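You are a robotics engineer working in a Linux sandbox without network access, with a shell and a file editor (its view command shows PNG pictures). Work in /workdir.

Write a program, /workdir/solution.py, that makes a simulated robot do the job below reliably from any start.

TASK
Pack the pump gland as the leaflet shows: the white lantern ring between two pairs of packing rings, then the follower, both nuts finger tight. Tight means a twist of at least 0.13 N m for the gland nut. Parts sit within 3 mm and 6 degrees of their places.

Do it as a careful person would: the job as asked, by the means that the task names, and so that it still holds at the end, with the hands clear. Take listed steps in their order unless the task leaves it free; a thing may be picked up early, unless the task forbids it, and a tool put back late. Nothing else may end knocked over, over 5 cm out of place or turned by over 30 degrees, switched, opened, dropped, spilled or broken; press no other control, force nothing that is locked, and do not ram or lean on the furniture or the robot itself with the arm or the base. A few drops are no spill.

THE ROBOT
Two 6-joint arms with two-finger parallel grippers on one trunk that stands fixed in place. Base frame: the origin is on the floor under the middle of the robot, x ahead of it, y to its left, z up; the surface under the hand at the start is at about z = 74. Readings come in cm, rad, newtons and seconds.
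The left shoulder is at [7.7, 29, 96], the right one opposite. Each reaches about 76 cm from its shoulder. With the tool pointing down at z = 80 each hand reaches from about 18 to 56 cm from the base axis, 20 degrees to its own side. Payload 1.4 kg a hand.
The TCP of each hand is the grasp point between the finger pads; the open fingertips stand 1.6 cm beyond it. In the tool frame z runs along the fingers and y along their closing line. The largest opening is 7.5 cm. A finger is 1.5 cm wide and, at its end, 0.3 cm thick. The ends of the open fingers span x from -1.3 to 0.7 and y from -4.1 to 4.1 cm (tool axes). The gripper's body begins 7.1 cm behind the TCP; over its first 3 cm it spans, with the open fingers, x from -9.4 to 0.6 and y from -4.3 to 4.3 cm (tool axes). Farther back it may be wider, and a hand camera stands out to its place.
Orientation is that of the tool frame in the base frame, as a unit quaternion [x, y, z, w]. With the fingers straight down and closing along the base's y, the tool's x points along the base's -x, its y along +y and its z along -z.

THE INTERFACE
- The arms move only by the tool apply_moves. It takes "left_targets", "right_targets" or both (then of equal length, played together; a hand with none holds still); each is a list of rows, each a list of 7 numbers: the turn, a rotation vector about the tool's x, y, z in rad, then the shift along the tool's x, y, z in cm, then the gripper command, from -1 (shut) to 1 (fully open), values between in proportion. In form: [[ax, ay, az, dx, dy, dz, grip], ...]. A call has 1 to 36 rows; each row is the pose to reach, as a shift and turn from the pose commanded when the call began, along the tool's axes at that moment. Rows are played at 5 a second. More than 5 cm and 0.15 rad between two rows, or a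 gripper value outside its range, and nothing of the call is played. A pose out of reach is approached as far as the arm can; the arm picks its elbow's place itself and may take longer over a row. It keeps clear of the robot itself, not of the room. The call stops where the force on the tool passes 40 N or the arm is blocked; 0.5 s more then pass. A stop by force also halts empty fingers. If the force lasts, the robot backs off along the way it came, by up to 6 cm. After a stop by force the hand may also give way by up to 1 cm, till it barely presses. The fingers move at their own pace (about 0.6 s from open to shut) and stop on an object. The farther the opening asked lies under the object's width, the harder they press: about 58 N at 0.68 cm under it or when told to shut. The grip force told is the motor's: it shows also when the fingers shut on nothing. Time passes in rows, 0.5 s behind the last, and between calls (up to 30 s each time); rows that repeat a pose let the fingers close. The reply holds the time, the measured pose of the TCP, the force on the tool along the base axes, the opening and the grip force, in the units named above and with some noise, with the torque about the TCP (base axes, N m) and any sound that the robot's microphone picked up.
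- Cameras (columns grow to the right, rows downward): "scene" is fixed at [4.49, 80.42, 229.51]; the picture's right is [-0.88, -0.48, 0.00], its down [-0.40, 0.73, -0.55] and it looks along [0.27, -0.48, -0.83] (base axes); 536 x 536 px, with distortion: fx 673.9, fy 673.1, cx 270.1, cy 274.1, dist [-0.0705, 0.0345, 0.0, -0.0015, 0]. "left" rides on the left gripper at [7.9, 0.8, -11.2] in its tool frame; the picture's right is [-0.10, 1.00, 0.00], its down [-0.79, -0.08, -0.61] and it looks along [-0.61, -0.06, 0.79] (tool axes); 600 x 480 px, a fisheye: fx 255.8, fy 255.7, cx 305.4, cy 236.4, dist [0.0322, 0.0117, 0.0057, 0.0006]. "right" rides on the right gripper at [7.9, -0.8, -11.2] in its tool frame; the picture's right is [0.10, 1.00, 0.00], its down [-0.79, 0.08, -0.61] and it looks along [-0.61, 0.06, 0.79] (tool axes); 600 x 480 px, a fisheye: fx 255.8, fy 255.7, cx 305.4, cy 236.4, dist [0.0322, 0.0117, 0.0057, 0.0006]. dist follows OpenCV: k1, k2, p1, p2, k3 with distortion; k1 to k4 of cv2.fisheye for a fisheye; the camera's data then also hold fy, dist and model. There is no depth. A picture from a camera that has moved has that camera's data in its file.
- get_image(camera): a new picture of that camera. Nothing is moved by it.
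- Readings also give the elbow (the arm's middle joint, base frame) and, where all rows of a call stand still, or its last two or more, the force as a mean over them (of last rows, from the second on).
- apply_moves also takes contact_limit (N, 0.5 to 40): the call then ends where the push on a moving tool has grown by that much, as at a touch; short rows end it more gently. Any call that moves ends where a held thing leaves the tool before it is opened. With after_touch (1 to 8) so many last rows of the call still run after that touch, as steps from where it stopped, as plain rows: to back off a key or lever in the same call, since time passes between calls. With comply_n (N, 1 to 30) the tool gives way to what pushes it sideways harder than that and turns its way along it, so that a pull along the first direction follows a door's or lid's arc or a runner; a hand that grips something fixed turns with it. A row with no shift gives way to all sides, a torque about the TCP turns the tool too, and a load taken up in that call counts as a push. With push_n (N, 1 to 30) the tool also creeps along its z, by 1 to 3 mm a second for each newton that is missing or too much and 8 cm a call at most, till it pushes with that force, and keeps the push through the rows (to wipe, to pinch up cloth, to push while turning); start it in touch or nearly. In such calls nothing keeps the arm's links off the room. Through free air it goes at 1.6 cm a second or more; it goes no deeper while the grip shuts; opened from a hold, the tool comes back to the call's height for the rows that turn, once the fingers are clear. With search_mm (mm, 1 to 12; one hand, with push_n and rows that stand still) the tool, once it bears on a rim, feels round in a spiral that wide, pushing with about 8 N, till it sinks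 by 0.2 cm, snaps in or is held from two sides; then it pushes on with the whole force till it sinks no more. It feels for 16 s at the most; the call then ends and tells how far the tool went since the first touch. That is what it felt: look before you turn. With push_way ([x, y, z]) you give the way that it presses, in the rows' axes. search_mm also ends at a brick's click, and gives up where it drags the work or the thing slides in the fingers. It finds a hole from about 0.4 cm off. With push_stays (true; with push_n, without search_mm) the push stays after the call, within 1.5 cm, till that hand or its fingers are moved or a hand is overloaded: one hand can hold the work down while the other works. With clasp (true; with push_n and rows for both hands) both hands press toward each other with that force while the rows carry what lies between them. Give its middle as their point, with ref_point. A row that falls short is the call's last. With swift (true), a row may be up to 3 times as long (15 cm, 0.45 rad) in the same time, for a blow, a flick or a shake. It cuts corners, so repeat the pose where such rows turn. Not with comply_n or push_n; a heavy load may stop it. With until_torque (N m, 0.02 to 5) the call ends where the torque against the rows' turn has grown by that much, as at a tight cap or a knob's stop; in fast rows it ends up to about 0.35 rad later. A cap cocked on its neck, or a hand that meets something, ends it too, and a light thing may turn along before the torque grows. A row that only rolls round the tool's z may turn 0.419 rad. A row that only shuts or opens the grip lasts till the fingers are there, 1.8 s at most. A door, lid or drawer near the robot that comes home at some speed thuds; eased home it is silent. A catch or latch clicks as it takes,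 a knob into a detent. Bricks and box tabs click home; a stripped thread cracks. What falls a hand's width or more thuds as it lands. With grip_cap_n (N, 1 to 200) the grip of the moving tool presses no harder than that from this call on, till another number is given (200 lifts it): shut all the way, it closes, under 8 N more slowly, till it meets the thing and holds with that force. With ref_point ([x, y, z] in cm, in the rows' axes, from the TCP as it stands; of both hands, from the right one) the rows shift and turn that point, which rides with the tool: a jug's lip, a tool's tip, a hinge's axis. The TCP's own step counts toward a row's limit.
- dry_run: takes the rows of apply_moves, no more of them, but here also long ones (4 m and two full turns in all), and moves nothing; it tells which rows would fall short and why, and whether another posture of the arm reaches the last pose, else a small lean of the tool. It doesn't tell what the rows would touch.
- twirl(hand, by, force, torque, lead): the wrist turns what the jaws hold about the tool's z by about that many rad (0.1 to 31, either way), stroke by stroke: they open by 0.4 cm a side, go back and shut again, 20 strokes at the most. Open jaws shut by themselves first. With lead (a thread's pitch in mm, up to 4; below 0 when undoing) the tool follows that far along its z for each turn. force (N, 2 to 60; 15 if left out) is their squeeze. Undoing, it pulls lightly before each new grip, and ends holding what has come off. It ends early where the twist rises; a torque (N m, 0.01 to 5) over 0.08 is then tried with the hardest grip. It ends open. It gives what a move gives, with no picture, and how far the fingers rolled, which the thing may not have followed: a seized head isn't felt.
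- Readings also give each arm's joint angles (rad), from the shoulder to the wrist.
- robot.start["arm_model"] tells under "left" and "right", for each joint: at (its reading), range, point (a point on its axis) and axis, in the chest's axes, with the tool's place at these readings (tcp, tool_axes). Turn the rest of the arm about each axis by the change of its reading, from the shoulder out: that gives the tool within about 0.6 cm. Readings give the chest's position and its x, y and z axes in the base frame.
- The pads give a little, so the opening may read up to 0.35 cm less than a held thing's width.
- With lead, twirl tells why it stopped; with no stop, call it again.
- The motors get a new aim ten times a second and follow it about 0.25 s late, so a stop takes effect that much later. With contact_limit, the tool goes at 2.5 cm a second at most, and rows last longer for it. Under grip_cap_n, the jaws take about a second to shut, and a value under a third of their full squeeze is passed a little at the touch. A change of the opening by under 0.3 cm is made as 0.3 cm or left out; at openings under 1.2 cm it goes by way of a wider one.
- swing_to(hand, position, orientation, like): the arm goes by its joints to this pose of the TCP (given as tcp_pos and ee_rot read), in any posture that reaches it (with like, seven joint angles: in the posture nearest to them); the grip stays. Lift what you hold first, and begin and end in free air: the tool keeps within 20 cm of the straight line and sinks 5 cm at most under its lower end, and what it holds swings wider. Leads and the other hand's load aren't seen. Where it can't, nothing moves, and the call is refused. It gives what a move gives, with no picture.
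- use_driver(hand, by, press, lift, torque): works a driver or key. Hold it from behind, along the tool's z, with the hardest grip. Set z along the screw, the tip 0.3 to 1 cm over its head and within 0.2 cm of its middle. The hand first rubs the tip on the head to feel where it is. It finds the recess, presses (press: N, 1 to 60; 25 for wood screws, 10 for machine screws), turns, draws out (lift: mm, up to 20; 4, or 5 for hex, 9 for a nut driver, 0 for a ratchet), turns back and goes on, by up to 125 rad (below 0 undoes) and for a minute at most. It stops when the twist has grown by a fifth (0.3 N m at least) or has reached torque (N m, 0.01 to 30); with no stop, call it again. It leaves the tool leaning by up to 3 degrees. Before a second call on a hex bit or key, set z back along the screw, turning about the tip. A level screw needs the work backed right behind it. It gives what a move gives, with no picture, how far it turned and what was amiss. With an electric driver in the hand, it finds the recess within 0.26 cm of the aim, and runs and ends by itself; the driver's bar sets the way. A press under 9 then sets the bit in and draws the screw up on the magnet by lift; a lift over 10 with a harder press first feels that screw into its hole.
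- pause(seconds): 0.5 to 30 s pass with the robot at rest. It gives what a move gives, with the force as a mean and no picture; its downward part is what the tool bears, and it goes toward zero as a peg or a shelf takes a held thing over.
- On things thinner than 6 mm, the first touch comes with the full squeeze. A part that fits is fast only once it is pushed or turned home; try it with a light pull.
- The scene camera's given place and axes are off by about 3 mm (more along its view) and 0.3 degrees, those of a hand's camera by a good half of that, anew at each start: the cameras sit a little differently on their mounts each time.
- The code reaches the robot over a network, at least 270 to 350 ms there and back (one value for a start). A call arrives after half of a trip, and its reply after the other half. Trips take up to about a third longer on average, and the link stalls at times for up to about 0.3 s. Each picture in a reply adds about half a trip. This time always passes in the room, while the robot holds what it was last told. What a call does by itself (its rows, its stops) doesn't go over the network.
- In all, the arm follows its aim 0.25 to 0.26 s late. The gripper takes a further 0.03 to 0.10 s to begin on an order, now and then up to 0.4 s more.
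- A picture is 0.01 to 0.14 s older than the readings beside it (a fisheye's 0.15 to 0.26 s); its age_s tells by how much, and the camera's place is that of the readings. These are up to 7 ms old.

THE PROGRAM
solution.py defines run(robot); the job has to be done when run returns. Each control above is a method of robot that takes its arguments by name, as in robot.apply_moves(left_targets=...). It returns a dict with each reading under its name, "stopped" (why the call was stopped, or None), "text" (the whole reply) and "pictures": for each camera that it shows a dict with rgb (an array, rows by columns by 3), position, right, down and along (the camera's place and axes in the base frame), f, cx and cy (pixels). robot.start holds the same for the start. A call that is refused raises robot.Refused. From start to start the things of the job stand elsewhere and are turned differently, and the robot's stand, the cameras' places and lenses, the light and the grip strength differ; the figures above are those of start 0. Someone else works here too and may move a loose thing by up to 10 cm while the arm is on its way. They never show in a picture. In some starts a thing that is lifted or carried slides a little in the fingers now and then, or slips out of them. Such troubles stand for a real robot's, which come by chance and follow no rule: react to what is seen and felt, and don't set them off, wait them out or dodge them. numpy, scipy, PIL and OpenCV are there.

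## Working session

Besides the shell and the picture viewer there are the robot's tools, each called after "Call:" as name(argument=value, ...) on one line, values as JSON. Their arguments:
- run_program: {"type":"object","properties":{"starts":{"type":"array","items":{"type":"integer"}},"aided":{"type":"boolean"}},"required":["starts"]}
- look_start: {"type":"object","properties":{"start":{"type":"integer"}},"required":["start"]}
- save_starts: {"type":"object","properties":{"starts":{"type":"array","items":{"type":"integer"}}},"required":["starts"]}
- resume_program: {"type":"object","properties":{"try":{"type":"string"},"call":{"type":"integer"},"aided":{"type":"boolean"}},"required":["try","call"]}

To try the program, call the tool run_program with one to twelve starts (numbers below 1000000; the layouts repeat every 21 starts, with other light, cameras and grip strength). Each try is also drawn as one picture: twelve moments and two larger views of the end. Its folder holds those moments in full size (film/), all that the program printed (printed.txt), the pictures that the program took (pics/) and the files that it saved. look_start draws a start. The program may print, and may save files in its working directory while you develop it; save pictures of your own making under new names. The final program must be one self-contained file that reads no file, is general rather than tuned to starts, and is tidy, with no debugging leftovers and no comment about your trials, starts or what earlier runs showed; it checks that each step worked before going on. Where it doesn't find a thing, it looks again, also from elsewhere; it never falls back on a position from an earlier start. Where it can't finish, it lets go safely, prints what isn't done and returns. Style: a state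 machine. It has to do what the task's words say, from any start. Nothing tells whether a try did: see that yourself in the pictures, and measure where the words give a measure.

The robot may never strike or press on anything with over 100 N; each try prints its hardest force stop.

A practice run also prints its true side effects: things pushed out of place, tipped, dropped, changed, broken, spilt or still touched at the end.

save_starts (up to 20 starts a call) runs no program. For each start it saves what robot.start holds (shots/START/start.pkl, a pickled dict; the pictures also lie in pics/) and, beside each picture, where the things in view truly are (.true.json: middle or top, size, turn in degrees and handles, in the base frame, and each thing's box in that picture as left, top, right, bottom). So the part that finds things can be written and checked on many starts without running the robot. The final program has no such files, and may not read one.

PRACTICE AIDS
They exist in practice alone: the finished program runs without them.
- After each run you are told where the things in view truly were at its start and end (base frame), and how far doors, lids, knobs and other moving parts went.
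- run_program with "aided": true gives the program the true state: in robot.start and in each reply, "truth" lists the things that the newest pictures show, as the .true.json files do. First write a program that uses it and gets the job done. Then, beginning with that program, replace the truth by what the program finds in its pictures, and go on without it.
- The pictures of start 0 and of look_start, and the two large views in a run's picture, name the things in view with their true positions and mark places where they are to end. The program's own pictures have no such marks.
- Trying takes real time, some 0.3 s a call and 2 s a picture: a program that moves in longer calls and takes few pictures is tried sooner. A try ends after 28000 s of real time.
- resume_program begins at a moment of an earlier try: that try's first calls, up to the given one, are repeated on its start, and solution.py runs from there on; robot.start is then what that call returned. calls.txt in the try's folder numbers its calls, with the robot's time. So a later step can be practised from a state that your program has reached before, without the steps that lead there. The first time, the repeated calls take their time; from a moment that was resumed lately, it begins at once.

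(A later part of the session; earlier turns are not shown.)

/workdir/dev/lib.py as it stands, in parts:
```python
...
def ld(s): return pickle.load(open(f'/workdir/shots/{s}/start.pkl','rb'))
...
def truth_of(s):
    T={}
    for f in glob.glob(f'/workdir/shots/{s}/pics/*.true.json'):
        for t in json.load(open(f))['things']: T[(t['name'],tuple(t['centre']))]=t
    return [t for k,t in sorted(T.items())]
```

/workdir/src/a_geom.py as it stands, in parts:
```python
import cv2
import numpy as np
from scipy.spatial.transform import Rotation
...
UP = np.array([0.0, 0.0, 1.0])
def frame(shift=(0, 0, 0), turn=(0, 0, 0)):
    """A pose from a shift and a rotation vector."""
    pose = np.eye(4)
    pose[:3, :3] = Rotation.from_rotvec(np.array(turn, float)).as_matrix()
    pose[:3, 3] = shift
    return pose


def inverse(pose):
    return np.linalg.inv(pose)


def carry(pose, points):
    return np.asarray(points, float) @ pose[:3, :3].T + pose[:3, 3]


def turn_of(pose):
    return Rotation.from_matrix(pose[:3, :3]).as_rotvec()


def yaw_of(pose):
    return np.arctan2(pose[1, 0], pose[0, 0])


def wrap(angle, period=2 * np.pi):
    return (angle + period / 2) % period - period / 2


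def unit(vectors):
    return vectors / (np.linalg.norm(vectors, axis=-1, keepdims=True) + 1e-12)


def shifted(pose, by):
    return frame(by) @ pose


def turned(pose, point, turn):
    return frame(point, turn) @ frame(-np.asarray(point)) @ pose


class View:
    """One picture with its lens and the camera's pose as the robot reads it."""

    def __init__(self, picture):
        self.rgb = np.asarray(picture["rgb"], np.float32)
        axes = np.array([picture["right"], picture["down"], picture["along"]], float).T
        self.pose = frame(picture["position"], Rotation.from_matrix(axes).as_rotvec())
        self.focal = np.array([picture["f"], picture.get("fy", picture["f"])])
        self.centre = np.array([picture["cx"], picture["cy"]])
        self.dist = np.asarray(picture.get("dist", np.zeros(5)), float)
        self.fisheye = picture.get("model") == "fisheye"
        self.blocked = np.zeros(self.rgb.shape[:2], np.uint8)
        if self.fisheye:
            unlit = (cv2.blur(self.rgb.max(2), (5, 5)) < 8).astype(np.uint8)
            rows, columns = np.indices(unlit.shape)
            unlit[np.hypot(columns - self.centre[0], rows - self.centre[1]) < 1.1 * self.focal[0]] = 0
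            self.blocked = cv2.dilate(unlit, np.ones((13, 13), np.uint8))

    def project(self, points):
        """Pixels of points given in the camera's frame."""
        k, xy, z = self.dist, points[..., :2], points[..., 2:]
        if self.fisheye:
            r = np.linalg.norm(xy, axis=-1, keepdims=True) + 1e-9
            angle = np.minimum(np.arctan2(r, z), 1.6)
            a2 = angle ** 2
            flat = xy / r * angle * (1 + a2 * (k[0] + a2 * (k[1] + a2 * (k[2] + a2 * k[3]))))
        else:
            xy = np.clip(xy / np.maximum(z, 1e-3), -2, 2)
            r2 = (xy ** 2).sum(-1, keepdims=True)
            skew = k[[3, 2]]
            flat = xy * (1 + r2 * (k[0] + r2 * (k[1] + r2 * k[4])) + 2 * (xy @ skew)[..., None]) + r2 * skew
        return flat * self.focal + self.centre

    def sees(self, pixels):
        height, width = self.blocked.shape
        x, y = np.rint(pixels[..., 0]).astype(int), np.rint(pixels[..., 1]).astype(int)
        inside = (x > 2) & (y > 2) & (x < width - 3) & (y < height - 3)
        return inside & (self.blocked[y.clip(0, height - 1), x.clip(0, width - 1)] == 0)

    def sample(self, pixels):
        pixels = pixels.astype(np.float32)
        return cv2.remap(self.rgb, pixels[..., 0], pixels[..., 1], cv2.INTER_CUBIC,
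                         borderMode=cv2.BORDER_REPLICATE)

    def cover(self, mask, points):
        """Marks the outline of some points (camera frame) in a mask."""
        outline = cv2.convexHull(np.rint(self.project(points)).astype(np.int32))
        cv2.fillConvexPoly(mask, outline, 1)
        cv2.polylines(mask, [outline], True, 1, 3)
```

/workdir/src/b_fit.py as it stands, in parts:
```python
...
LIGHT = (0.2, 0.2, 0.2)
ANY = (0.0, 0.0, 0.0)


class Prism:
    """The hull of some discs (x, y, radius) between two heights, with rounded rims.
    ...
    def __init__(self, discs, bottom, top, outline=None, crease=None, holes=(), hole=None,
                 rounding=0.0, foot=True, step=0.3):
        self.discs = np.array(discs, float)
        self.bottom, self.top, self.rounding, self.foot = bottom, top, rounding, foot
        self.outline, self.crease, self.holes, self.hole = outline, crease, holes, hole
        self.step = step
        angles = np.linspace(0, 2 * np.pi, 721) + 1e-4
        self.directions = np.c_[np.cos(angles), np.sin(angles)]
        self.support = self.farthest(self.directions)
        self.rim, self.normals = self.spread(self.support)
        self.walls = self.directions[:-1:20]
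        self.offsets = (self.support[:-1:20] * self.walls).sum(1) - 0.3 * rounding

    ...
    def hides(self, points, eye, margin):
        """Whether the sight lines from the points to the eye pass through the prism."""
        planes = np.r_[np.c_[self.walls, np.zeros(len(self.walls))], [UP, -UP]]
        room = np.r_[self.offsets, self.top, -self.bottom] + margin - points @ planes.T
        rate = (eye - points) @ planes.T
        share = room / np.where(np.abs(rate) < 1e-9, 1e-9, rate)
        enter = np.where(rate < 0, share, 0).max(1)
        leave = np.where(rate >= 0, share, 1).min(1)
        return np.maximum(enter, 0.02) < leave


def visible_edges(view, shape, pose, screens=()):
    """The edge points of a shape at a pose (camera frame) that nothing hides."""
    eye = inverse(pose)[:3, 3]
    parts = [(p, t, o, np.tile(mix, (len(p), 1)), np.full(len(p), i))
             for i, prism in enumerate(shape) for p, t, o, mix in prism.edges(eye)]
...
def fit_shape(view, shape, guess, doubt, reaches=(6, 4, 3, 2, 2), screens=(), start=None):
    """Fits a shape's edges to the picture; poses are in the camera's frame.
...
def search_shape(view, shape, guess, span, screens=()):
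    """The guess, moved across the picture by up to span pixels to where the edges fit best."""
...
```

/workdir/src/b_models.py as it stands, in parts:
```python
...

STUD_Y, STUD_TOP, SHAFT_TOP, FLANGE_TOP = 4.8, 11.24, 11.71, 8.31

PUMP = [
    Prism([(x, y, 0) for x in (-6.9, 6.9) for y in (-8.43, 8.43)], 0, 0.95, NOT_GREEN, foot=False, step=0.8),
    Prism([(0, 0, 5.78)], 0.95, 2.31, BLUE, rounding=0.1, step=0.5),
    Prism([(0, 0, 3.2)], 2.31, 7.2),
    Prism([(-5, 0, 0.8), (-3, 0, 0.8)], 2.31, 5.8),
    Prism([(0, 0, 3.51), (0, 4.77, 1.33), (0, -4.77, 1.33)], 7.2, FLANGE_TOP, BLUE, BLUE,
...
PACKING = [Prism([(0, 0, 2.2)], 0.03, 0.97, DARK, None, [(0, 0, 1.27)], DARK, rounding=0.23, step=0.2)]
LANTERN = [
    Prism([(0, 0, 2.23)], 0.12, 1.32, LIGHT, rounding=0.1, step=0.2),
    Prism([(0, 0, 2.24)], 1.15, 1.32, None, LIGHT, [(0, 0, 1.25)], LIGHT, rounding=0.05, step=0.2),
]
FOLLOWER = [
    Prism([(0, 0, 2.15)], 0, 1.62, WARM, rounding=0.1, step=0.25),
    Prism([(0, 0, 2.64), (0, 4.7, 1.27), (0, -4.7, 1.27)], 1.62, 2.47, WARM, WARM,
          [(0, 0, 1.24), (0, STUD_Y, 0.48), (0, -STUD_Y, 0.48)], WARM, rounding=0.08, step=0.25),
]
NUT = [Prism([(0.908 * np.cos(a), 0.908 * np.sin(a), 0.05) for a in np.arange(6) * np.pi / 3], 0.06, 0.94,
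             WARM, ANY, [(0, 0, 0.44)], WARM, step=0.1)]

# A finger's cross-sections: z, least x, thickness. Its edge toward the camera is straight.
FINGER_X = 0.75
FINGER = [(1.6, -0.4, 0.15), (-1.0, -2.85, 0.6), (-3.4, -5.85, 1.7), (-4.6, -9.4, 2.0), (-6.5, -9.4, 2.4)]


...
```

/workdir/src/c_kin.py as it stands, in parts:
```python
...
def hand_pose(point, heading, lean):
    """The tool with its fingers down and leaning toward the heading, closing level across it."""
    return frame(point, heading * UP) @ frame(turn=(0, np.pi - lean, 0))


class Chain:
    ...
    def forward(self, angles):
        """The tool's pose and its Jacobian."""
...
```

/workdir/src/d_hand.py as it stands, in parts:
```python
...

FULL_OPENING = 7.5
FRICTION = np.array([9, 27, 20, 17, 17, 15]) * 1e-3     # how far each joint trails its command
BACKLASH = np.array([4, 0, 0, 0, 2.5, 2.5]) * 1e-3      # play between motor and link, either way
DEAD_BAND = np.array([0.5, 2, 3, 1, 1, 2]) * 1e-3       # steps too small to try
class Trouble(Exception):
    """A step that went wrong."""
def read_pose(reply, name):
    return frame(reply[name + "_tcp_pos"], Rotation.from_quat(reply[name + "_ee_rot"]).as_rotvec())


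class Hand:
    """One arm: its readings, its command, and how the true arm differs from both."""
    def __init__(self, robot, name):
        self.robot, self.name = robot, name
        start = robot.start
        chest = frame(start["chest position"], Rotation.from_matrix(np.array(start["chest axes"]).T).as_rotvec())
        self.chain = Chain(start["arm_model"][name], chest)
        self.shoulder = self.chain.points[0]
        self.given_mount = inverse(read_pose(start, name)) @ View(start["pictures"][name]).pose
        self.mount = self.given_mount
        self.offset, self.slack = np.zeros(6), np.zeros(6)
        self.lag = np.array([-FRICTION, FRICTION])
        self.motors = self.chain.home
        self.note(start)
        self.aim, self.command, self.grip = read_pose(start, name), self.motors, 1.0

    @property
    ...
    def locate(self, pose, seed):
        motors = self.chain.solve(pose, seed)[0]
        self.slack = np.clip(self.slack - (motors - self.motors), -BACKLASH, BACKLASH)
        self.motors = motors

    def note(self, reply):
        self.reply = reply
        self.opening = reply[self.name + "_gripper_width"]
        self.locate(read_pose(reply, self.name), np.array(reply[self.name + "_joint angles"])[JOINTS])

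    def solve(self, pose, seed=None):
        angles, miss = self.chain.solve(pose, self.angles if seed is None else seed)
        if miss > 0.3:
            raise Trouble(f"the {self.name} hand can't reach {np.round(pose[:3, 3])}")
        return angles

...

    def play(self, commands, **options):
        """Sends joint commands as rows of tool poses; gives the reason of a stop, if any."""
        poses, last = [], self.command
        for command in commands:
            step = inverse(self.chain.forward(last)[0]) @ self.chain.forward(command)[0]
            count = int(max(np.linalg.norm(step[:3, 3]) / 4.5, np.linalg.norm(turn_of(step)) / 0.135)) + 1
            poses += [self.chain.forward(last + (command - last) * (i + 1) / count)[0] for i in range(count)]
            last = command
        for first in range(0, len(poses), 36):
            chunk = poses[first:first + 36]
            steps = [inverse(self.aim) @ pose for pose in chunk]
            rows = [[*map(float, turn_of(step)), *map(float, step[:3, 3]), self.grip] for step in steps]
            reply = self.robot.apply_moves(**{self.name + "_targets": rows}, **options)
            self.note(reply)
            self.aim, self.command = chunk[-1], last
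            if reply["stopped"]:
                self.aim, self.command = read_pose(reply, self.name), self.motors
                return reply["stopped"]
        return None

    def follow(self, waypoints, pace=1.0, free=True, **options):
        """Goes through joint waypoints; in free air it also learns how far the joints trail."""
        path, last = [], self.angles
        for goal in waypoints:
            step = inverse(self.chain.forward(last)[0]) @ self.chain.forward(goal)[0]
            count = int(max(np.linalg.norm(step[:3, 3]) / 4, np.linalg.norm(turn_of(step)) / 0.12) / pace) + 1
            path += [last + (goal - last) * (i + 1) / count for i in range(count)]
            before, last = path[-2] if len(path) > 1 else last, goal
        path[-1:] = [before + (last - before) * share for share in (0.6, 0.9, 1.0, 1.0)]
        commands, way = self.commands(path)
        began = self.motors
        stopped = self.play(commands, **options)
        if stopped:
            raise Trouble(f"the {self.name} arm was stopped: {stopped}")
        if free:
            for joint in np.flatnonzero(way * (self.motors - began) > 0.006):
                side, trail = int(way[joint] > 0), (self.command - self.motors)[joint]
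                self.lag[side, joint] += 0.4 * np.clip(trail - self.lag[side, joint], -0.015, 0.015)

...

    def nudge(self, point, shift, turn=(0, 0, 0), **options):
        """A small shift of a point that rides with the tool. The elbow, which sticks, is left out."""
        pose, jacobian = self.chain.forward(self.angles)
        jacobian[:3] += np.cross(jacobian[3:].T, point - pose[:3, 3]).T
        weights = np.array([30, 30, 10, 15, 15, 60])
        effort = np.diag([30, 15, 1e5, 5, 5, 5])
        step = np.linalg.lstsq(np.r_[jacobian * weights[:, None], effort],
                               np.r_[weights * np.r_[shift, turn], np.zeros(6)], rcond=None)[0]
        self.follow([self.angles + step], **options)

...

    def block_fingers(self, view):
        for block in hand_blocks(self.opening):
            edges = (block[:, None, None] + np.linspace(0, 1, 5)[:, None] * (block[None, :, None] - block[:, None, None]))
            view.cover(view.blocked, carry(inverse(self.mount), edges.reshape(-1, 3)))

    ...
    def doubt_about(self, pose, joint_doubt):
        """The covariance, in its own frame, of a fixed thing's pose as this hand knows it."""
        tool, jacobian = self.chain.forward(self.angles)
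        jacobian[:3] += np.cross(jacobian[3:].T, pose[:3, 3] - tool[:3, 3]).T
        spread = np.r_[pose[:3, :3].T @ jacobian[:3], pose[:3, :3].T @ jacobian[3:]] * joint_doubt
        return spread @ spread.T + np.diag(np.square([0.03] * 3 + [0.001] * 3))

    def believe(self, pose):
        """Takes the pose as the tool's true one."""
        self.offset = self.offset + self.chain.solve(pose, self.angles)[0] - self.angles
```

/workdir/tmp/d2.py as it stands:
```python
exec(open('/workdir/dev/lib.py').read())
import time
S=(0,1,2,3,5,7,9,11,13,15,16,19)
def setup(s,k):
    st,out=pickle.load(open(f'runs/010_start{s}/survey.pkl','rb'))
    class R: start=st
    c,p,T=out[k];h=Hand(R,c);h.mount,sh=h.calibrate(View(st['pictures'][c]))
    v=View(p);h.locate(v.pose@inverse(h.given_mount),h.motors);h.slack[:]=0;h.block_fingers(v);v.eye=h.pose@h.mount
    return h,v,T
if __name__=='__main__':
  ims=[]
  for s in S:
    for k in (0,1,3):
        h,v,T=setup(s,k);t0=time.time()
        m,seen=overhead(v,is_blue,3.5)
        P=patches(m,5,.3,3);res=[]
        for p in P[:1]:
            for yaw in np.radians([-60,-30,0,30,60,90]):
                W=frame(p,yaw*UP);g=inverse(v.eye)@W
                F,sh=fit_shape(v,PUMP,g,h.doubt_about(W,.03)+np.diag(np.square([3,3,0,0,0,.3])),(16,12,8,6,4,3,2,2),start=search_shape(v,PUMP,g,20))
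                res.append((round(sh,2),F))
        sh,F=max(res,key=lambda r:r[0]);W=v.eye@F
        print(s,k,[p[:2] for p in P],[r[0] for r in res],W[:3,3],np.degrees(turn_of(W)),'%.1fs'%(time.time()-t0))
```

```bash
cd /workdir; cat > src/e_see.py <<'E'


# ------------------------------------------------------------ finding things

CELL = 0.2
BENCH = np.stack(np.meshgrid(np.arange(15, 80, CELL), np.arange(-60, 55, CELL), TABLE), -1)[:, :, 0]


class Overhead:
    """A picture laid flat on a level above the bench; colours are logarithms over the bench's own."""

    def __init__(self, view, height, screens=()):
        points = BENCH + height * UP
        pixels = np.float32(view.project(carry(inverse(view.eye), points)))
        covered = np.zeros_like(view.blocked)
        for shape, pose in screens:
            for prism in shape:
                view.cover(covered, carry(inverse(view.eye) @ pose, prism.corners))
        steep = unit(view.eye[:3, 3] - points)[..., 2] > 0.3
        self.seen = steep & view.sees(pixels) & (cv2.remap(covered, pixels, None, cv2.INTER_NEAREST) == 0)
        colours = np.log(np.maximum(cv2.blur(view.sample(pixels), (3, 3)), 0) + 4)
        if self.seen.any():
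            colours -= np.median(colours[self.seen], axis=0)
        self.colours = colours.transpose(2, 0, 1)

    def where(self, test):
        return test(*self.colours) & self.seen

    def patches(self, test, radius, most=6):
        """The middles of round patches of a colour that lie free on the bench, best first."""
        reach = int((radius + 2.5) / CELL)
        away = np.hypot(*np.mgrid[-reach:reach + 1, -reach:reach + 1]) * CELL
        inside, around = away <= radius, (away > radius + 1.5) & (away <= radius + 2.5)
        filled = cv2.filter2D(np.float32(self.where(test)), -1, inside / inside.sum())
        crowded = cv2.filter2D(np.float32(self.seen & ~is_bench(*self.colours)), -1, around / around.sum())
        score = filled - 0.7 * crowded
        found = []
        while score.max() > 0.2 and len(found) < most:
            found.append(BENCH[np.unravel_index(score.argmax(), score.shape)])
            score[np.linalg.norm(BENCH - found[-1], axis=-1) < 1.5 * radius + 0.5] = 0
        return found


def fit_thing(view, shape, guess, doubt, span=0, screens=()):
    """fit_shape in the base frame, after a search of so many pixels; also counts the edge points."""
    to_camera = inverse(view.eye)
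    guess, screens = to_camera @ guess, [(other, to_camera @ pose) for other, pose in screens]
    start = search_shape(view, shape, guess, span, screens) if span else None
    reaches = [reach for reach in (16, 12, 8, 6) if reach < span] + [4, 3, 2, 2]
    pose, share = fit_shape(view, shape, guess, doubt, reaches, screens, start)
    return Fit(view.eye @ pose, share, len(visible_edges(view, shape, pose, screens)[0]))


def find_pump(view, hand):
    """The pump's likeliest pose on the bench and its pose as seen, or None."""
    free = np.diag(np.square([5, 5, 0, 0, 0, 0.5]))
    guesses = [frame(middle, yaw * UP) for middle in Overhead(view, 3.5).patches(is_blue, 5, 2)
               for yaw in np.radians([-60, -30, 0, 30, 60, 90])]
    fits = [fit_thing(view, PUMP, guess, hand.doubt_about(guess, 0.03) + free, 20) for guess in guesses]
    fits = [fit for fit in fits if fit.share > 0.68 and fit.count > 150]
    if not fits:
        return None
    seen = max(fits, key=lambda fit: fit.share).pose
    level = frame((*seen[:2, 3], TABLE), yaw_of(seen) * UP)
    drift = inverse(level) @ seen
    step = free @ np.linalg.solve(hand.doubt_about(level, 0.03) + free, np.r_[drift[:3, 3], turn_of(drift)])
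    return level @ frame(step[:3], step[3:]), seen


def find_parts(view, screens):
    """The loose parts that a picture shows lying on the bench."""
    found = []
    for kind in (GLAND_FOLLOWER, LANTERN_RING, PACKING_RING, GLAND_NUT):
        others = screens + [(part.kind.shape, part.pose) for part in found]
        for middle in Overhead(view, 0.8 * kind.height, others).patches(kind.colour, kind.radius):
            fits = [fit_thing(view, kind.shape, frame(middle, yaw * UP), [1, 1, 0.2, 0.01, 0.01, 0.3], 6, others)
                    for yaw in np.radians(kind.trial_yaws)]
            fit = max(fits, key=lambda fit: fit.share)
            part = Part(kind, fit.pose)
            if fit.share > 0.62 and fit.count > 60 and not any(part.overlaps(other) for other in found):
                found.append(part)
    return found


def find_leaflet(view, screens):
    """The corners of the outline that the leaflet's front throws on the bench."""
    white = cv2.morphologyEx(np.uint8(Overhead(view, 0, screens).where(is_white)), cv2.MORPH_OPEN, np.ones((5, 5)))
    _, labels, sizes, _ = cv2.connectedComponentsWithStats(white)
    cells = BENCH[(labels > 0) & (sizes[labels, cv2.CC_STAT_AREA] * CELL ** 2 > 60)][:, :2]
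    return cv2.convexHull(np.float32(cells))[:, 0] if len(cells) else np.zeros((0, 2))
E
python - <<'E'
p='/workdir/src/a_geom.py';s=open(p).read()
s=s.replace('import cv2\n','from collections import namedtuple\nfrom dataclasses import dataclass\n\nimport cv2\n',1)
s=s.replace('''        self.blocked = np.zeros(self.rgb''','''        self.eye = self.pose
        self.blocked = np.zeros(self.rgb''',1)
open(p,'w').write(s)
p='/workdir/src/b_fit.py';s=open(p).read()
s=s.replace('''        self.walls = self.directions[:-1:20]''','''        self.corners = np.array([(x, y, z) for x, y in self.support[:-1:20] for z in (bottom, top)])
        self.walls = self.directions[:-1:20]''')
s=s.replace('''ANY = (0.0, 0.0, 0.0)
''','''ANY = (0.0, 0.0, 0.0)

Fit = namedtuple("Fit", "pose share count")
''')
s=s.replace('''        return np.maximum(enter, 0.02) < leave
''','''        return np.maximum(enter, 0.02) < leave

    def gap(self, points):
        """About how near the points come to the prism or to the space under it."""
        aside = (points[:, :2] @ self.walls.T - self.offsets).max(1)
        return np.maximum(aside, points[:, 2] - self.top).min()
''',1)
open(p,'w').write(s)
p='/workdir/src/b_models.py';s=open(p).read()
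s=s.replace('''STUD_Y, STUD_TOP''','''TABLE = 74.0
STUD_Y, STUD_TOP''',1)
s=s.replace('''# A finger's cross-sections''','''
# Colour tests, on the logarithms of red, green and blue over the bench's own.
def is_bench(r, g, b):
    return (np.abs(r - g) < 0.15) & (np.abs(b - g) < 0.2)


def is_blue(r, g, b):
    return (b - r > 0.45) & (b - g > 0.35)


def is_black(r, g, b):
    return (r - g > 0.13) & (g < -0.3) & (r - b < 0.5)


def is_white(r, g, b):
    return (r > 0.35) & (r - g > 0.15) & (r - b < 0.55)


def is_warm(r, g, b):
    return r - b > 0.6


@dataclass(eq=False)
class Kind:
    """A kind of part, and how it is found and held."""
    name: str
    shape: list
    colour: object
    height: float
    radius: float          # of its round middle
    trial_yaws: range      # degrees; where the search for its turn begins
    grips: tuple           # degrees; the hand's headings in the part's frame
    grip_height: float     # of the fingers' lowest corner over its foot
    width: float           # as the gripper reads it
    opening: float         # of the fingers on the way to it


PACKING_RING = Kind("packing ring", PACKING, is_black, 1.0, 2.2, range(1), range(0, 360, 15), 0.2, 4.3, 6.2)
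LANTERN_RING = Kind("lantern ring", LANTERN, is_white, 1.4, 2.2, range(1), range(0, 360, 15), 0.3, 4.35, 6.2)
GLAND_FOLLOWER = Kind("follower", FOLLOWER, is_warm, 2.5, 2.8, range(0, 180, 30),
                      (76, 90, 104, 256, 270, 284), 1.0, 5.2, 7.5)
GLAND_NUT = Kind("nut", NUT, is_warm, 1.0, 0.9, range(0, 60, 20), range(0, 360, 60), 0.25, 1.62, 3.5)


@dataclass(eq=False)
class Part:
    kind: Kind
    pose: np.ndarray

    def distance(self, other):
        return np.linalg.norm(self.pose[:2, 3] - other.pose[:2, 3])

    def overlaps(self, other):
        return self.distance(other) < 0.7 * (self.kind.radius + other.kind.radius)


# A finger's cross-sections''',1)
open(p,'w').write(s)
E
cat > tmp/d3.py <<'E'
exec(open('/workdir/tmp/d2.py').read().split("if __name__")[0])
N={'packing ring':'packing ring','lantern ring':'lantern ring','follower':'gland follower','nut':'gland nut'}
for s in S:
    for k in (0,1,3):
        h,v,T=setup(s,k);t0=time.time()
        pump,seen=find_pump(v,h);h.believe(pump@inverse(seen)@h.pose);v.eye=h.pose@h.mount
        true=frame((54,-20.5 if s==19 else -10,74));C=true@inverse(pump)
        F=find_parts(v,[(PUMP,pump)]);L=find_leaflet(v,[(PUMP,pump)]);L=carry(C,np.c_[L,np.zeros(len(L))])
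        bad=[];ok=''
        for p in F:
            q=(C@p.pose)[:3,3];d=min([np.linalg.norm(q[:2]-t['centre'][:2]) for t in T if t['name']==N[p.kind.name]]+[99])
            if d>1.2: bad.append((p.kind.name,q[:2].round()))
            else: ok+=p.kind.name[0]
        print(s,k,ok,bad,'leaflet',len(L) and (L[:,0].min().round(1),L[:,1].min().round(),L[:,1].max().round()),'%.1fs'%(time.time()-t0))
E
python tmp/d3.py 2>&1 | sed 's/np.float64//g'
```

```text
0 0 flpppnn [] leaflet ((70.0), (-20.0), (5.0)) 1.5s
Traceback (most recent call last):
  File "/workdir/tmp/d3.py", line 6, in <module>
    pump,seen=find_pump(v,h);h.believe(pump@inverse(seen)@h.pose);v.eye=h.pose@h.mount
    ^^^^^^^^^
TypeError: cannot unpack non-iterable NoneType object
```

```bash
cd /workdir; python - <<'E'
p='/workdir/src/e_see.py';s=open(p).read()
s=s.replace('''def patches(self, test, radius, most=6):
        """The middles of round patches of a colour that lie free on the bench, best first."""''','''def patches(self, test, radius, most=6, shyness=0.7):
        """The middles of round patches of a colour, best first; shyness counts against crowded ones."""''')
s=s.replace('score = filled - 0.7 * crowded','score = filled - shyness * crowded').replace('patches(is_blue, 5, 2)','patches(is_blue, 5, 2, 0)')
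open(p,'w').write(s)
E
python tmp/d3.py 2>&1 | sed 's/np.float64//g'
```

```text
0 0 flpppnn [] leaflet ((70.0), (-20.0), (5.0)) 1.5s
0 1 flppppn [] leaflet ((70.2), (-22.0), (24.0)) 1.5s
0 3 flppppn [] leaflet ((71.3), (-10.0), (15.0)) 1.5s
1 0 flppppnn [('packing ring', array([82., 56.]))] leaflet ((67.8), (-30.0), (-5.0)) 1.4s
1 1 flpppp [] leaflet ((66.0), (-29.0), (3.0)) 1.4s
1 3 flppppnn [] leaflet ((66.1), (-15.0), (2.0)) 1.4s
2 0 flpppnn [('packing ring', array([82., 56.]))] leaflet ((75.6), (-30.0), (-3.0)) 1.5s
2 1 flpppp [] leaflet ((75.1), (-31.0), (14.0)) 1.4s
2 3 flppppnn [('packing ring', array([82., 56.]))] leaflet ((75.2), (-14.0), (12.0)) 1.4s
3 0 flpppnn [] leaflet ((70.4), (-29.0), (-2.0)) 1.4s
3 1 flppppn [] leaflet ((70.5), (-47.0), (5.0)) 1.5s
3 3 flppppnn [('nut', array([ 77., -35.]))] leaflet ((70.3), (-51.0), (2.0)) 1.5s
5 0 flppppnn [] leaflet ((71.2), (-22.0), (27.0)) 1.4s
5 1 flpppp [] leaflet ((70.8), (-22.0), (26.0)) 1.5s
5 3 flpppp [] leaflet ((71.1), (-11.0), (16.0)) 1.5s
7 0 flppppn [] leaflet ((69.5), (-20.0), (33.0)) 1.5s
7 1 flpppp [] leaflet ((69.5), (-21.0), (27.0)) 1.4s
7 3 flppppnn [] leaflet ((69.6), (-12.0), (14.0)) 1.6s
9 0 flppppnn [] leaflet ((66.4), (-30.0), (-4.0)) 1.4s
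9 1 flppppn [] leaflet ((65.0), (-43.0), (11.0)) 1.6s
9 3 flppppn [] leaflet ((65.0), (-47.0), (6.0)) 1.4s
11 0 flpppnn [] leaflet ((70.0), (-29.0), (1.0)) 1.4s
11 1 lpppp [] leaflet ((69.0), (-28.0), (5.0)) 1.7s
11 3 flppppnn [('packing ring', array([82., 55.]))] leaflet ((69.0), (-13.0), (2.0)) 1.4s
13 0 flpppnn [] leaflet ((75.3), (-26.0), (1.0)) 1.4s
13 1 lpppp [] leaflet ((74.7), (-27.0), (17.0)) 1.7s
13 3 flppppnn [] leaflet ((75.7), (-17.0), (12.0)) 1.5s
15 0 flpppnn [] leaflet ((73.5), (-27.0), (1.0)) 1.4s
15 1 flppppn [] leaflet ((73.3), (-42.0), (6.0)) 1.5s
15 3 lppppnn [] leaflet ((73.5), (-16.0), (4.0)) 1.2s
16 0 flppppnn [] leaflet ((75.1), (-29.0), (-2.0)) 1.5s
16 1 flppppn [] leaflet ((74.6), (-33.0), (13.0)) 1.4s
16 3 flppppnn [] leaflet ((74.6), (-15.0), (10.0)) 1.4s
19 0 flppppnn [('lantern ring', array([ 75., -38.]))] leaflet ((70.4), (-31.0), (-6.0)) 2.0s
19 1 lppppn [] leaflet ((69.3), (-29.0), (7.0)) 2.1s
19 3 flppppn [] leaflet ((69.4), (-47.0), (4.0)) 2.2s
```

```bash
cd /workdir; python - <<'E'
p='/workdir/src/e_see.py';s=open(p).read()
s=s.replace('np.arange(15, 80, CELL), np.arange(-60, 55, CELL)','np.arange(15, 80, CELL), np.arange(-60, 50, CELL)')
open(p,'w').write(s)
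p='/workdir/src/a_geom.py';s=open(p).read()
a=s.index('        self.blocked = np.zeros(self.rgb');b=s.index('    def project')
s=s[:a]+'''        self.unlit = np.zeros(self.rgb.shape[:2], np.uint8)
        if self.fisheye:
            black = (cv2.blur(self.rgb.max(2), (5, 5)) < 8).astype(np.uint8)
            rows, columns = np.indices(black.shape)
            black[np.hypot(columns - self.centre[0], rows - self.centre[1]) < 1.1 * self.focal[0]] = 0
            self.unlit = cv2.dilate(black, np.ones((13, 13), np.uint8))
        self.blocked = self.unlit.copy()

'''+s[b:]
s=s.replace('''def turned(pose, point, turn):
    return frame(point, turn) @ frame(-np.asarray(point)) @ pose
''','''def turned(pose, point, turn):
    return frame(point, turn) @ frame(-np.asarray(point)) @ pose


def level_way(heading):
    return np.array([np.cos(heading), np.sin(heading), 0.0])


def tilt_of(pose):
    return np.arccos(np.clip(pose[2, 2], -1, 1))
''')
open(p,'w').write(s)
p='/workdir/src/b_models.py';s=open(p).read()
s=s.replace('''FINGER_X = 0.75
''','''FINGER_X = 0.75
CORNER = np.array([FINGER_X, 0, 1.6])      # the lowest point between the fingers of a leaning hand
''')
s+='''

def hand_points(opening):
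    """Points spread over the fingers, the gripper's body, the wrist and the camera."""
    points = []
    for z in np.arange(1.6, -6.6, -0.5):
        back, thick = (np.interp(-z, [-row[0] for row in FINGER], [row[i] for row in FINGER]) for i in (1, 2))
        points += [(x, side * (opening / 2 + y), z) for x in np.linspace(FINGER_X, back, 5)
                   for side in (-1, 1) for y in (0, thick)]
    half = 4.6 + (FULL_OPENING - opening) / 2
    points += [(x, y, z) for x in np.linspace(FINGER_X, -9.4, 7) for y in np.linspace(-half, half, 9) for z in (-6.5, -10)]
    points += [(x, y, z) for x in (2, 4, 6, 8, 9.5) for y in (-2.3, 0, 2.3) for z in (-9.8, -13)]
    points += [(-4.5 + 4 * np.cos(a), 4 * np.sin(a), z) for a in np.arange(0, 6.2, 0.52) for z in range(-12, -29, -2)]
    return np.array(points)
'''
s=s.replace("FINGER_X = 0.75\n","FULL_OPENING = 7.5\nFINGER_X = 0.75\n",1)
open(p,'w').write(s)
p='/workdir/src/d_hand.py';s=open(p).read()
s=s.replace('FULL_OPENING = 7.5\n','')
s=s.replace('''        self.aim, self.command, self.grip = read_pose(start, name), self.motors, 1.0
''','''        self.aim, self.command = read_pose(start, name), self.motors
        self.wanted = self.asked = FULL_OPENING
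''')
a=s.index('    def play(');b=s.index('    def follow(')
s=s[:a]+'''    def play(self, commands, **options):
        """Sets the fingers, then sends joint commands as rows of tool poses; gives the reason of a stop."""
        poses, last = [self.aim] * (self.wanted != self.asked), self.command
        stride = 2.5 if options.get("swift") else 1
        for command in commands:
            step = inverse(self.chain.forward(last)[0]) @ self.chain.forward(command)[0]
            count = int(max(np.linalg.norm(step[:3, 3]) / 4.5, np.linalg.norm(turn_of(step)) / 0.135) / stride) + 1
            poses += [self.chain.forward(last + (command - last) * (i + 1) / count)[0] for i in range(count)]
            last = command
        self.asked, grip = self.wanted, 2 * self.wanted / FULL_OPENING - 1
        for first in range(0, len(poses), 36):
            chunk = poses[first:first + 36]
            steps = [inverse(self.aim) @ pose for pose in chunk]
            rows = [[*map(float, turn_of(step)), *map(float, step[:3, 3]), float(grip)] for step in steps]
            reply = self.robot.apply_moves(**{self.name + "_targets": rows}, **options)
            self.note(reply)
            self.aim, self.command = chunk[-1], last
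            if reply["stopped"]:
                self.aim, self.command, self.asked = read_pose(reply, self.name), self.motors, None
                return reply["stopped"]
        return None

'''+s[b:]
a=s.index('    def nudge(');b=s.index('    def block_fingers(')
s=s[:a]+'''    def nudge(self, point, *shifts, turn=(0, 0, 0), **options):
        """Small shifts of a point that rides with the tool. The elbow, which sticks, is left out."""
        pose, jacobian = self.chain.forward(self.angles)
        jacobian[:3] += np.cross(jacobian[3:].T, point - pose[:3, 3]).T
        weights = np.array([30, 30, 10, 15, 15, 60])
        system = np.r_[jacobian * weights[:, None], np.diag([30, 15, 1e5, 5, 5, 5])]
        steps = [np.linalg.lstsq(system, np.r_[weights * np.r_[shift, turn], np.zeros(6)], rcond=None)[0]
                 for shift in shifts]
        self.follow([self.angles + step for step in steps], pace=0.12, **options)

    def open_to(self, opening, **options):
        self.wanted = opening
        stopped = self.play([self.command], **options)
        if stopped:
            raise Trouble(f"the {self.name} fingers were stopped: {stopped}")

    def picture(self):
        """A new picture from this hand, with the fingers blocked out."""
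        view = View(self.robot.get_image(camera=self.name)["pictures"][self.name])
        self.locate(view.pose @ inverse(self.given_mount), self.motors)
        self.block_fingers(view)
        view.eye = self.pose @ self.mount
        return view

'''+s[b:]
open(p,'w').write(s)
E
cat > src/f_plan.py <<'E'


# ------------------------------------------------------------------ planning

TRAVEL_HEIGHT = 15.5                       # of the fingers over the bench, clear of the pump
LEANS = np.radians([20, 28, 35, 42, 49])
STROKE = np.radians(120)                   # one turn of the wrist at a nut
LEAFLET_SLOPE = 0.33                       # how far the leaflet leans back for each cm of height

Plan = namedtuple("Plan", "cost hand part heading lean seat seat_heading", defaults=(None, None))


def grip_pose(kind, foot, heading, lean):
    """The tool's pose that holds a part whose foot is at that point."""
    tool = hand_pose((0, 0, 0), heading, lean)
    return shifted(tool, foot + kind.grip_height * UP - 0.2 * level_way(heading) - carry(tool, CORNER))


def raised(pose):
    """The tool's pose, lifted to the travel height if it is lower."""
    return shifted(pose, max(0, TABLE + TRAVEL_HEIGHT - carry(pose, CORNER)[2]) * UP)


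def bearing(hand, point):
    return np.arctan2(*(point - hand.shoulder)[1::-1])


def awkwardness(hand, point, heading, lean):
    return (wrap(heading - bearing(hand, point)) / 1.2) ** 2 + ((lean - 0.6) / 0.4) ** 2


def strain(hand, *poses):
    """The cost of a stretched arm in the worst of some poses; infinite out of reach."""
    chain, angles, worst = hand.chain, None, 0
    for pose in poses:
        angles, miss = chain.solve(pose, angles)
        if miss > 0.05 or angles[2] < 0.5 or np.minimum(angles - chain.low, chain.high - angles).min() < 0.08:
            return np.inf
        worst = max(worst, 15 * max(0, 1.15 - angles[2]) ** 2)
    return worst


class Bench:
    """What is known to stand on the bench, and the ways to pick things up among it."""

    def __init__(self):
        self.pump, self.parts, self.leaflet = None, [], np.zeros((0, 2))

    def take_stock(self, view):
        """Enters the parts that a picture shows, and gives them."""
        screens = [(PUMP, self.pump)]
        self.leaflet = np.r_[self.leaflet, find_leaflet(view, screens)]
        found = find_parts(view, screens)
        self.parts = found + [part for part in self.parts if not any(part.overlaps(new) for new in found)]
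        return found

    def forget(self, part):
        self.parts = [other for other in self.parts if other is not part]

    def gap(self, points, but=None):
        """How near some points come to anything on the bench but one part."""
        things = [(PUMP, self.pump)] + [(part.kind.shape, part.pose) for part in self.parts if part is not but]
        gaps = []
        for shape, pose in things:
            local = carry(inverse(pose), points)
            if np.linalg.norm(local[:, :2], axis=1).min() < 15:
                gaps += [prism.gap(local) for prism in shape]
        if len(self.leaflet):
            card = Prism(np.c_[self.leaflet, np.zeros(len(self.leaflet))], TABLE, TABLE + 27)
            gaps.append(card.gap(points - (points[:, 2:] - TABLE) * (LEAFLET_SLOPE, 0, 0)))
        return min(gaps, default=np.inf)

    def pick_cost(self, hand, part, heading, lean):
        tool = grip_pose(part.kind, part.pose[:3, 3], heading, lean)
        cost = strain(hand, tool, raised(tool))
        if cost == np.inf:
            return cost
        gap = self.gap(carry(tool, hand_points(part.kind.opening)), part)
        return cost + 6 * max(0, 1.2 - gap) ** 2 if gap > 0.1 else np.inf

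    def seat_cost(self, hand, kind, seat, grip, lean):
        """The cost of the best way to hold a part over its seat, and the hand's heading for it."""
        foot = seat[:3, 3]
        if kind is GLAND_FOLLOWER:
            ways = [[yaw_of(seat) + grip + half] for half in (0, np.pi)]
        elif kind is GLAND_NUT:
            ways = [bearing(hand, foot) + np.array([0.5, -0.5]) * STROKE - aside for aside in (0, 0.1, 0.2)]
        else:
            ways = [[bearing(hand, foot) + aside] for aside in (0, -0.3, 0.3)]
        return min((np.mean([awkwardness(hand, foot, heading, lean) for heading in way])
                    + strain(hand, *[grip_pose(kind, foot + rise * UP, heading, lean) for heading in way for rise in (0, 2)]),
                    way[0]) for way in ways)

    def plan(self, hands, parts, seat, grips=None):
        """The cheapest way to take one of the parts (and to its seat, if there is one), or None."""
        options = []
        for hand in hands:
            for part in parts:
                foot = part.pose[:3, 3]
                far = np.linalg.norm(foot - hand.shoulder) / 30 + 0.5 * (hand is not hands[0])
                for grip in np.radians(grips or part.kind.grips):
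                    heading = wrap(yaw_of(part.pose) + grip)
                    options += [(far + awkwardness(hand, foot, heading, lean), hand, part, grip, heading, lean)
                                for lean in LEANS if abs(wrap(heading - bearing(hand, foot))) < 1.9]
        best, seat_costs = None, {}
        for cost, hand, part, grip, heading, lean in sorted(options, key=lambda option: option[0]):
            key = hand, lean, grip if part.kind is GLAND_FOLLOWER else None
            if key not in seat_costs:
                seat_costs[key] = (0, None) if seat is None else self.seat_cost(hand, part.kind, seat, grip, lean)
            seat_cost, seat_heading = seat_costs[key]
            limit = best.cost if best else np.inf
            if cost + seat_cost < limit:
                cost += seat_cost + self.pick_cost(hand, part, heading, lean)
                if cost < limit:
                    best = Plan(cost, hand, part, heading, lean, seat, seat_heading)
        return best
E
cat > tmp/p1.py <<'E'
exec(open('/workdir/dev/lib.py').read())
import time
K={'packing ring':PACKING_RING,'lantern ring':LANTERN_RING,'gland follower':GLAND_FOLLOWER,'gland nut':GLAND_NUT}
class R: start=ld(0)
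L,Rh=Hand(R,'left'),Hand(R,'right')
for s in range(20):
    b=Bench();b.pump=frame((54,-20.5 if s==19 else -10,74))
    b.parts=[Part(K[t['name']],frame((*t['centre'][:2],74),np.radians(t['yaw']-90*('foll' in t['name']))*UP)) for t in truth_of(s) if t['name'] in K]
    hands=[L,Rh];out=[];t0=time.time()
    for i,k in enumerate([PACKING_RING]*2+[LANTERN_RING]+[PACKING_RING]*2+[GLAND_FOLLOWER]+[GLAND_NUT]*2):
        seat=b.pump@frame((0,[0,0,0,0,0,0,4.8,-4.8][i],11.5))
        p=b.plan(hands,[q for q in b.parts if q.kind is k],seat)
        if not p: out.append('NONE');b.forget([q for q in b.parts if q.kind is k][0]);continue
        t=grip_pose(k,p.part.pose[:3,3],p.heading,p.lean)
        out.append('%s%.1f h%.0f l%.0f g%.1f e%.1f'%(p.hand.name[0],p.cost,np.degrees(p.heading),np.degrees(p.lean),min(9,b.gap(carry(t,hand_points(k.opening)),p.part)),p.hand.chain.solve(t)[0][2]))
        b.forget(p.part);hands=[p.hand]+[h for h in hands if h is not p.hand]
    print(s,' | '.join(out),'%.0fs'%(time.time()-t0))
E
python tmp/p1.py
```

```text
0 r2.2 h50 l35 g7.8 e1.8 | r2.7 h9 l42 g1.0 e1.4 | l3.1 h-17 l49 g6.2 e2.0 | l2.3 h0 l49 g9.0 e2.5 | l4.3 h-27 l49 g1.3 e1.1 | NONE | r4.1 h20 l49 g4.7 e2.0 | r3.0 h11 l35 g9.0 e1.3 3s
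1 l2.3 h-32 l49 g4.4 e2.4 | l2.4 h-12 l49 g6.8 e2.3 | l2.7 h-11 l49 g5.2 e1.9 | r2.5 h56 l35 g1.0 e1.6 | l3.4 h-14 l49 g9.0 e1.4 | r3.7 h50 l42 g5.9 e1.4 | r3.1 h8 l49 g9.0 e2.6 | r2.3 h-5 l35 g2.9 e2.2 2s
2 r2.0 h38 l35 g4.1 e2.1 | l2.8 h-15 l49 g5.6 e2.4 | l2.6 h-14 l49 g2.9 e2.0 | l2.5 h-8 l49 g9.0 e2.2 | l3.0 h-24 l49 g2.8 e1.4 | r3.9 h-55 l42 g2.7 e1.3 | r3.1 h-7 l49 g8.0 e2.7 | r2.3 h15 l35 g9.0 e2.2 2s
3 l2.2 h-14 l49 g9.0 e2.6 | r2.3 h38 l35 g1.5 e1.6 | l3.2 h-19 l49 g2.3 e1.8 | l2.6 h-16 l49 g9.0 e2.0 | l4.8 h-43 l49 g0.8 e1.1 | NONE | r3.5 h-2 l49 g9.0 e2.7 | r5.5 h55 l49 g0.6 e2.1 2s
4 r2.1 h59 l35 g9.0 e2.0 | l2.9 h-19 l49 g6.2 e2.3 | l2.7 h-18 l49 g4.7 e1.9 | l2.7 h-5 l49 g9.0 e1.9 | l2.8 h-22 l49 g3.6 e1.7 | r5.6 h67 l49 g3.6 e1.2 | r2.9 h-10 l49 g9.0 e2.9 | r2.4 h17 l35 g9.0 e2.0 2s
5 l2.1 h-29 l49 g7.1 e2.8 | l2.3 h-8 l49 g5.4 e2.5 | l2.7 h-24 l49 g1.3 e1.8 | r2.4 h50 l35 g3.8 e1.6 | l3.0 h-24 l49 g9.0 e2.1 | r4.8 h-42 l42 g1.3 e1.6 | r3.1 h1 l49 g7.2 e2.6 | r2.3 h8 l35 g3.5 e2.2 2s
6 l2.2 h-30 l49 g6.6 e2.6 | r2.5 h48 l35 g3.4 e1.4 | l3.4 h-6 l49 g2.8 e1.5 | l2.6 h-15 l49 g5.6 e2.0 | l2.7 h-28 l49 g9.0 e2.0 | NONE | r3.6 h-11 l49 g3.7 e2.5 | r2.5 h19 l35 g9.0 e2.0 2s
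7 r2.3 h36 l35 g3.4 e1.8 | l2.8 h-17 l49 g9.0 e2.5 | l2.9 h-61 l49 g1.5 e1.7 | l2.7 h-10 l49 g9.0 e1.9 | l2.8 h-21 l49 g9.0 e1.7 | r4.1 h63 l42 g6.6 e1.4 | r3.0 h-35 l49 g4.5 e2.9 | r2.2 h25 l35 g9.0 e2.4 2s
8 l2.1 h-22 l49 g4.7 e2.7 | l2.3 h-34 l49 g5.8 e2.4 | l7.2 h-53 l49 g0.4 e1.4 | l2.6 h-27 l49 g3.9 e2.0 | l2.6 h-13 l49 g9.0 e2.0 | r5.0 h79 l42 g2.7 e1.2 | r3.1 h10 l49 g5.8 e2.6 | r2.4 h23 l35 g2.3 e2.1 2s
9 l2.3 h-15 l49 g4.0 e2.5 | l2.4 h-24 l49 g4.3 e2.3 | r2.4 h49 l35 g1.3 e1.5 | l3.3 h-21 l49 g6.9 e1.7 | l4.5 h-16 l49 g9.0 e1.1 | r4.4 h58 l42 g0.8 e1.6 | r3.1 h24 l49 g3.6 e2.6 | r2.6 h-18 l35 g6.5 e1.8 2s
10 l2.3 h-20 l49 g6.7 e2.5 | r2.4 h55 l35 g1.1 e1.7 | l3.4 h-44 l49 g1.4 e1.5 | l2.6 h-9 l49 g1.3 e2.0 | l2.6 h-17 l49 g7.3 e2.0 | NONE | r3.4 h4 l49 g9.0 e2.8 | r2.3 h-11 l35 g3.8 e2.3 2s
11 r2.0 h41 l35 g5.6 e2.2 | r1.7 h56 l35 g6.5 e1.8 | l3.2 h-19 l49 g2.7 e1.9 | l2.4 h-28 l49 g9.0 e2.4 | l9.3 h-12 l49 g0.3 e1.1 | r4.2 h63 l42 g4.9 e1.3 | r3.1 h-4 l49 g3.5 e2.6 | r2.2 h-6 l35 g9.0 e2.3 2s
12 l2.3 h-28 l49 g5.6 e2.5 | l2.5 h-20 l49 g2.1 e2.1 | l2.7 h-27 l49 g3.8 e1.8 | l2.6 h-6 l49 g9.0 e2.1 | l2.9 h-20 l49 g5.1 e1.4 | NONE | r3.8 h-12 l49 g7.1 e2.3 | r2.5 h24 l35 g4.4 e2.0 2s
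13 r2.1 h54 l35 g9.0 e2.0 | l2.6 h-15 l49 g9.0 e2.7 | l2.7 h-18 l49 g7.0 e1.9 | l2.6 h3 l49 g9.0 e2.0 | NONE | r4.2 h-61 l42 g2.7 e1.3 | r3.1 h-15 l49 g9.0 e2.6 | r2.3 h12 l35 g2.0 e2.1 2s
14 l2.3 h-26 l49 g6.9 e2.4 | l2.3 h-13 l49 g4.9 e2.4 | l2.8 h-40 l49 g1.5 e1.8 | l2.6 h2 l49 g9.0 e2.1 | l2.9 h-20 l49 g9.0 e1.4 | NONE | r3.8 h22 l49 g2.3 e2.3 | r2.4 h-15 l35 g5.9 e2.0 2s
15 l2.3 h-27 l49 g5.6 e2.5 | r2.4 h45 l35 g1.9 e1.5 | l3.2 h-23 l49 g1.3 e1.9 | l2.6 h-14 l49 g9.0 e2.0 | NONE | NONE | r3.7 h33 l49 g9.0 e2.6 | r2.7 h23 l35 g9.0 e1.7 3s
16 r2.1 h43 l35 g8.2 e2.1 | l2.7 h-6 l49 g8.9 e2.6 | r2.5 h34 l35 g1.1 e1.4 | l3.1 h-25 l49 g6.9 e2.0 | l2.9 h-16 l49 g9.0 e1.5 | r4.4 h-57 l49 g1.8 e1.3 | r3.1 h-3 l49 g6.5 e2.6 | r2.6 h26 l35 g3.9 e1.8 2s
17 l2.1 h-20 l49 g3.5 e2.7 | r2.2 h46 l35 g4.7 e1.9 | r3.0 h25 l49 g2.6 e1.3 | l2.8 h-15 l49 g9.0 e2.5 | l2.8 h-9 l49 g9.0 e1.7 | r5.3 h-71 l49 g3.6 e1.3 | r2.9 h-1 l49 g7.7 e2.9 | r2.0 h-3 l35 g9.0 e2.6 2s
18 r2.2 h41 l35 g1.3 e1.9 | r2.7 h56 l42 g7.1 e1.2 | r3.2 h45 l49 g1.2 e1.2 | l3.1 h-2 l49 g7.7 e2.1 | l2.9 h-22 l49 g9.0 e1.6 | NONE | r3.6 h-26 l49 g9.0 e2.5 | r2.6 h-15 l35 g2.8 e1.7 2s
19 r2.1 h41 l35 g3.8 e2.0 | r1.9 h34 l35 g3.1 e1.5 | r1.7 h17 l35 g1.3 e2.0 | r1.9 h52 l35 g9.0 e1.4 | r3.9 h33 l49 g2.2 e1.1 | NONE | r2.2 h-26 l35 g6.4 e2.4 | r10.0 h63 l49 g0.2 e1.5 2s
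```

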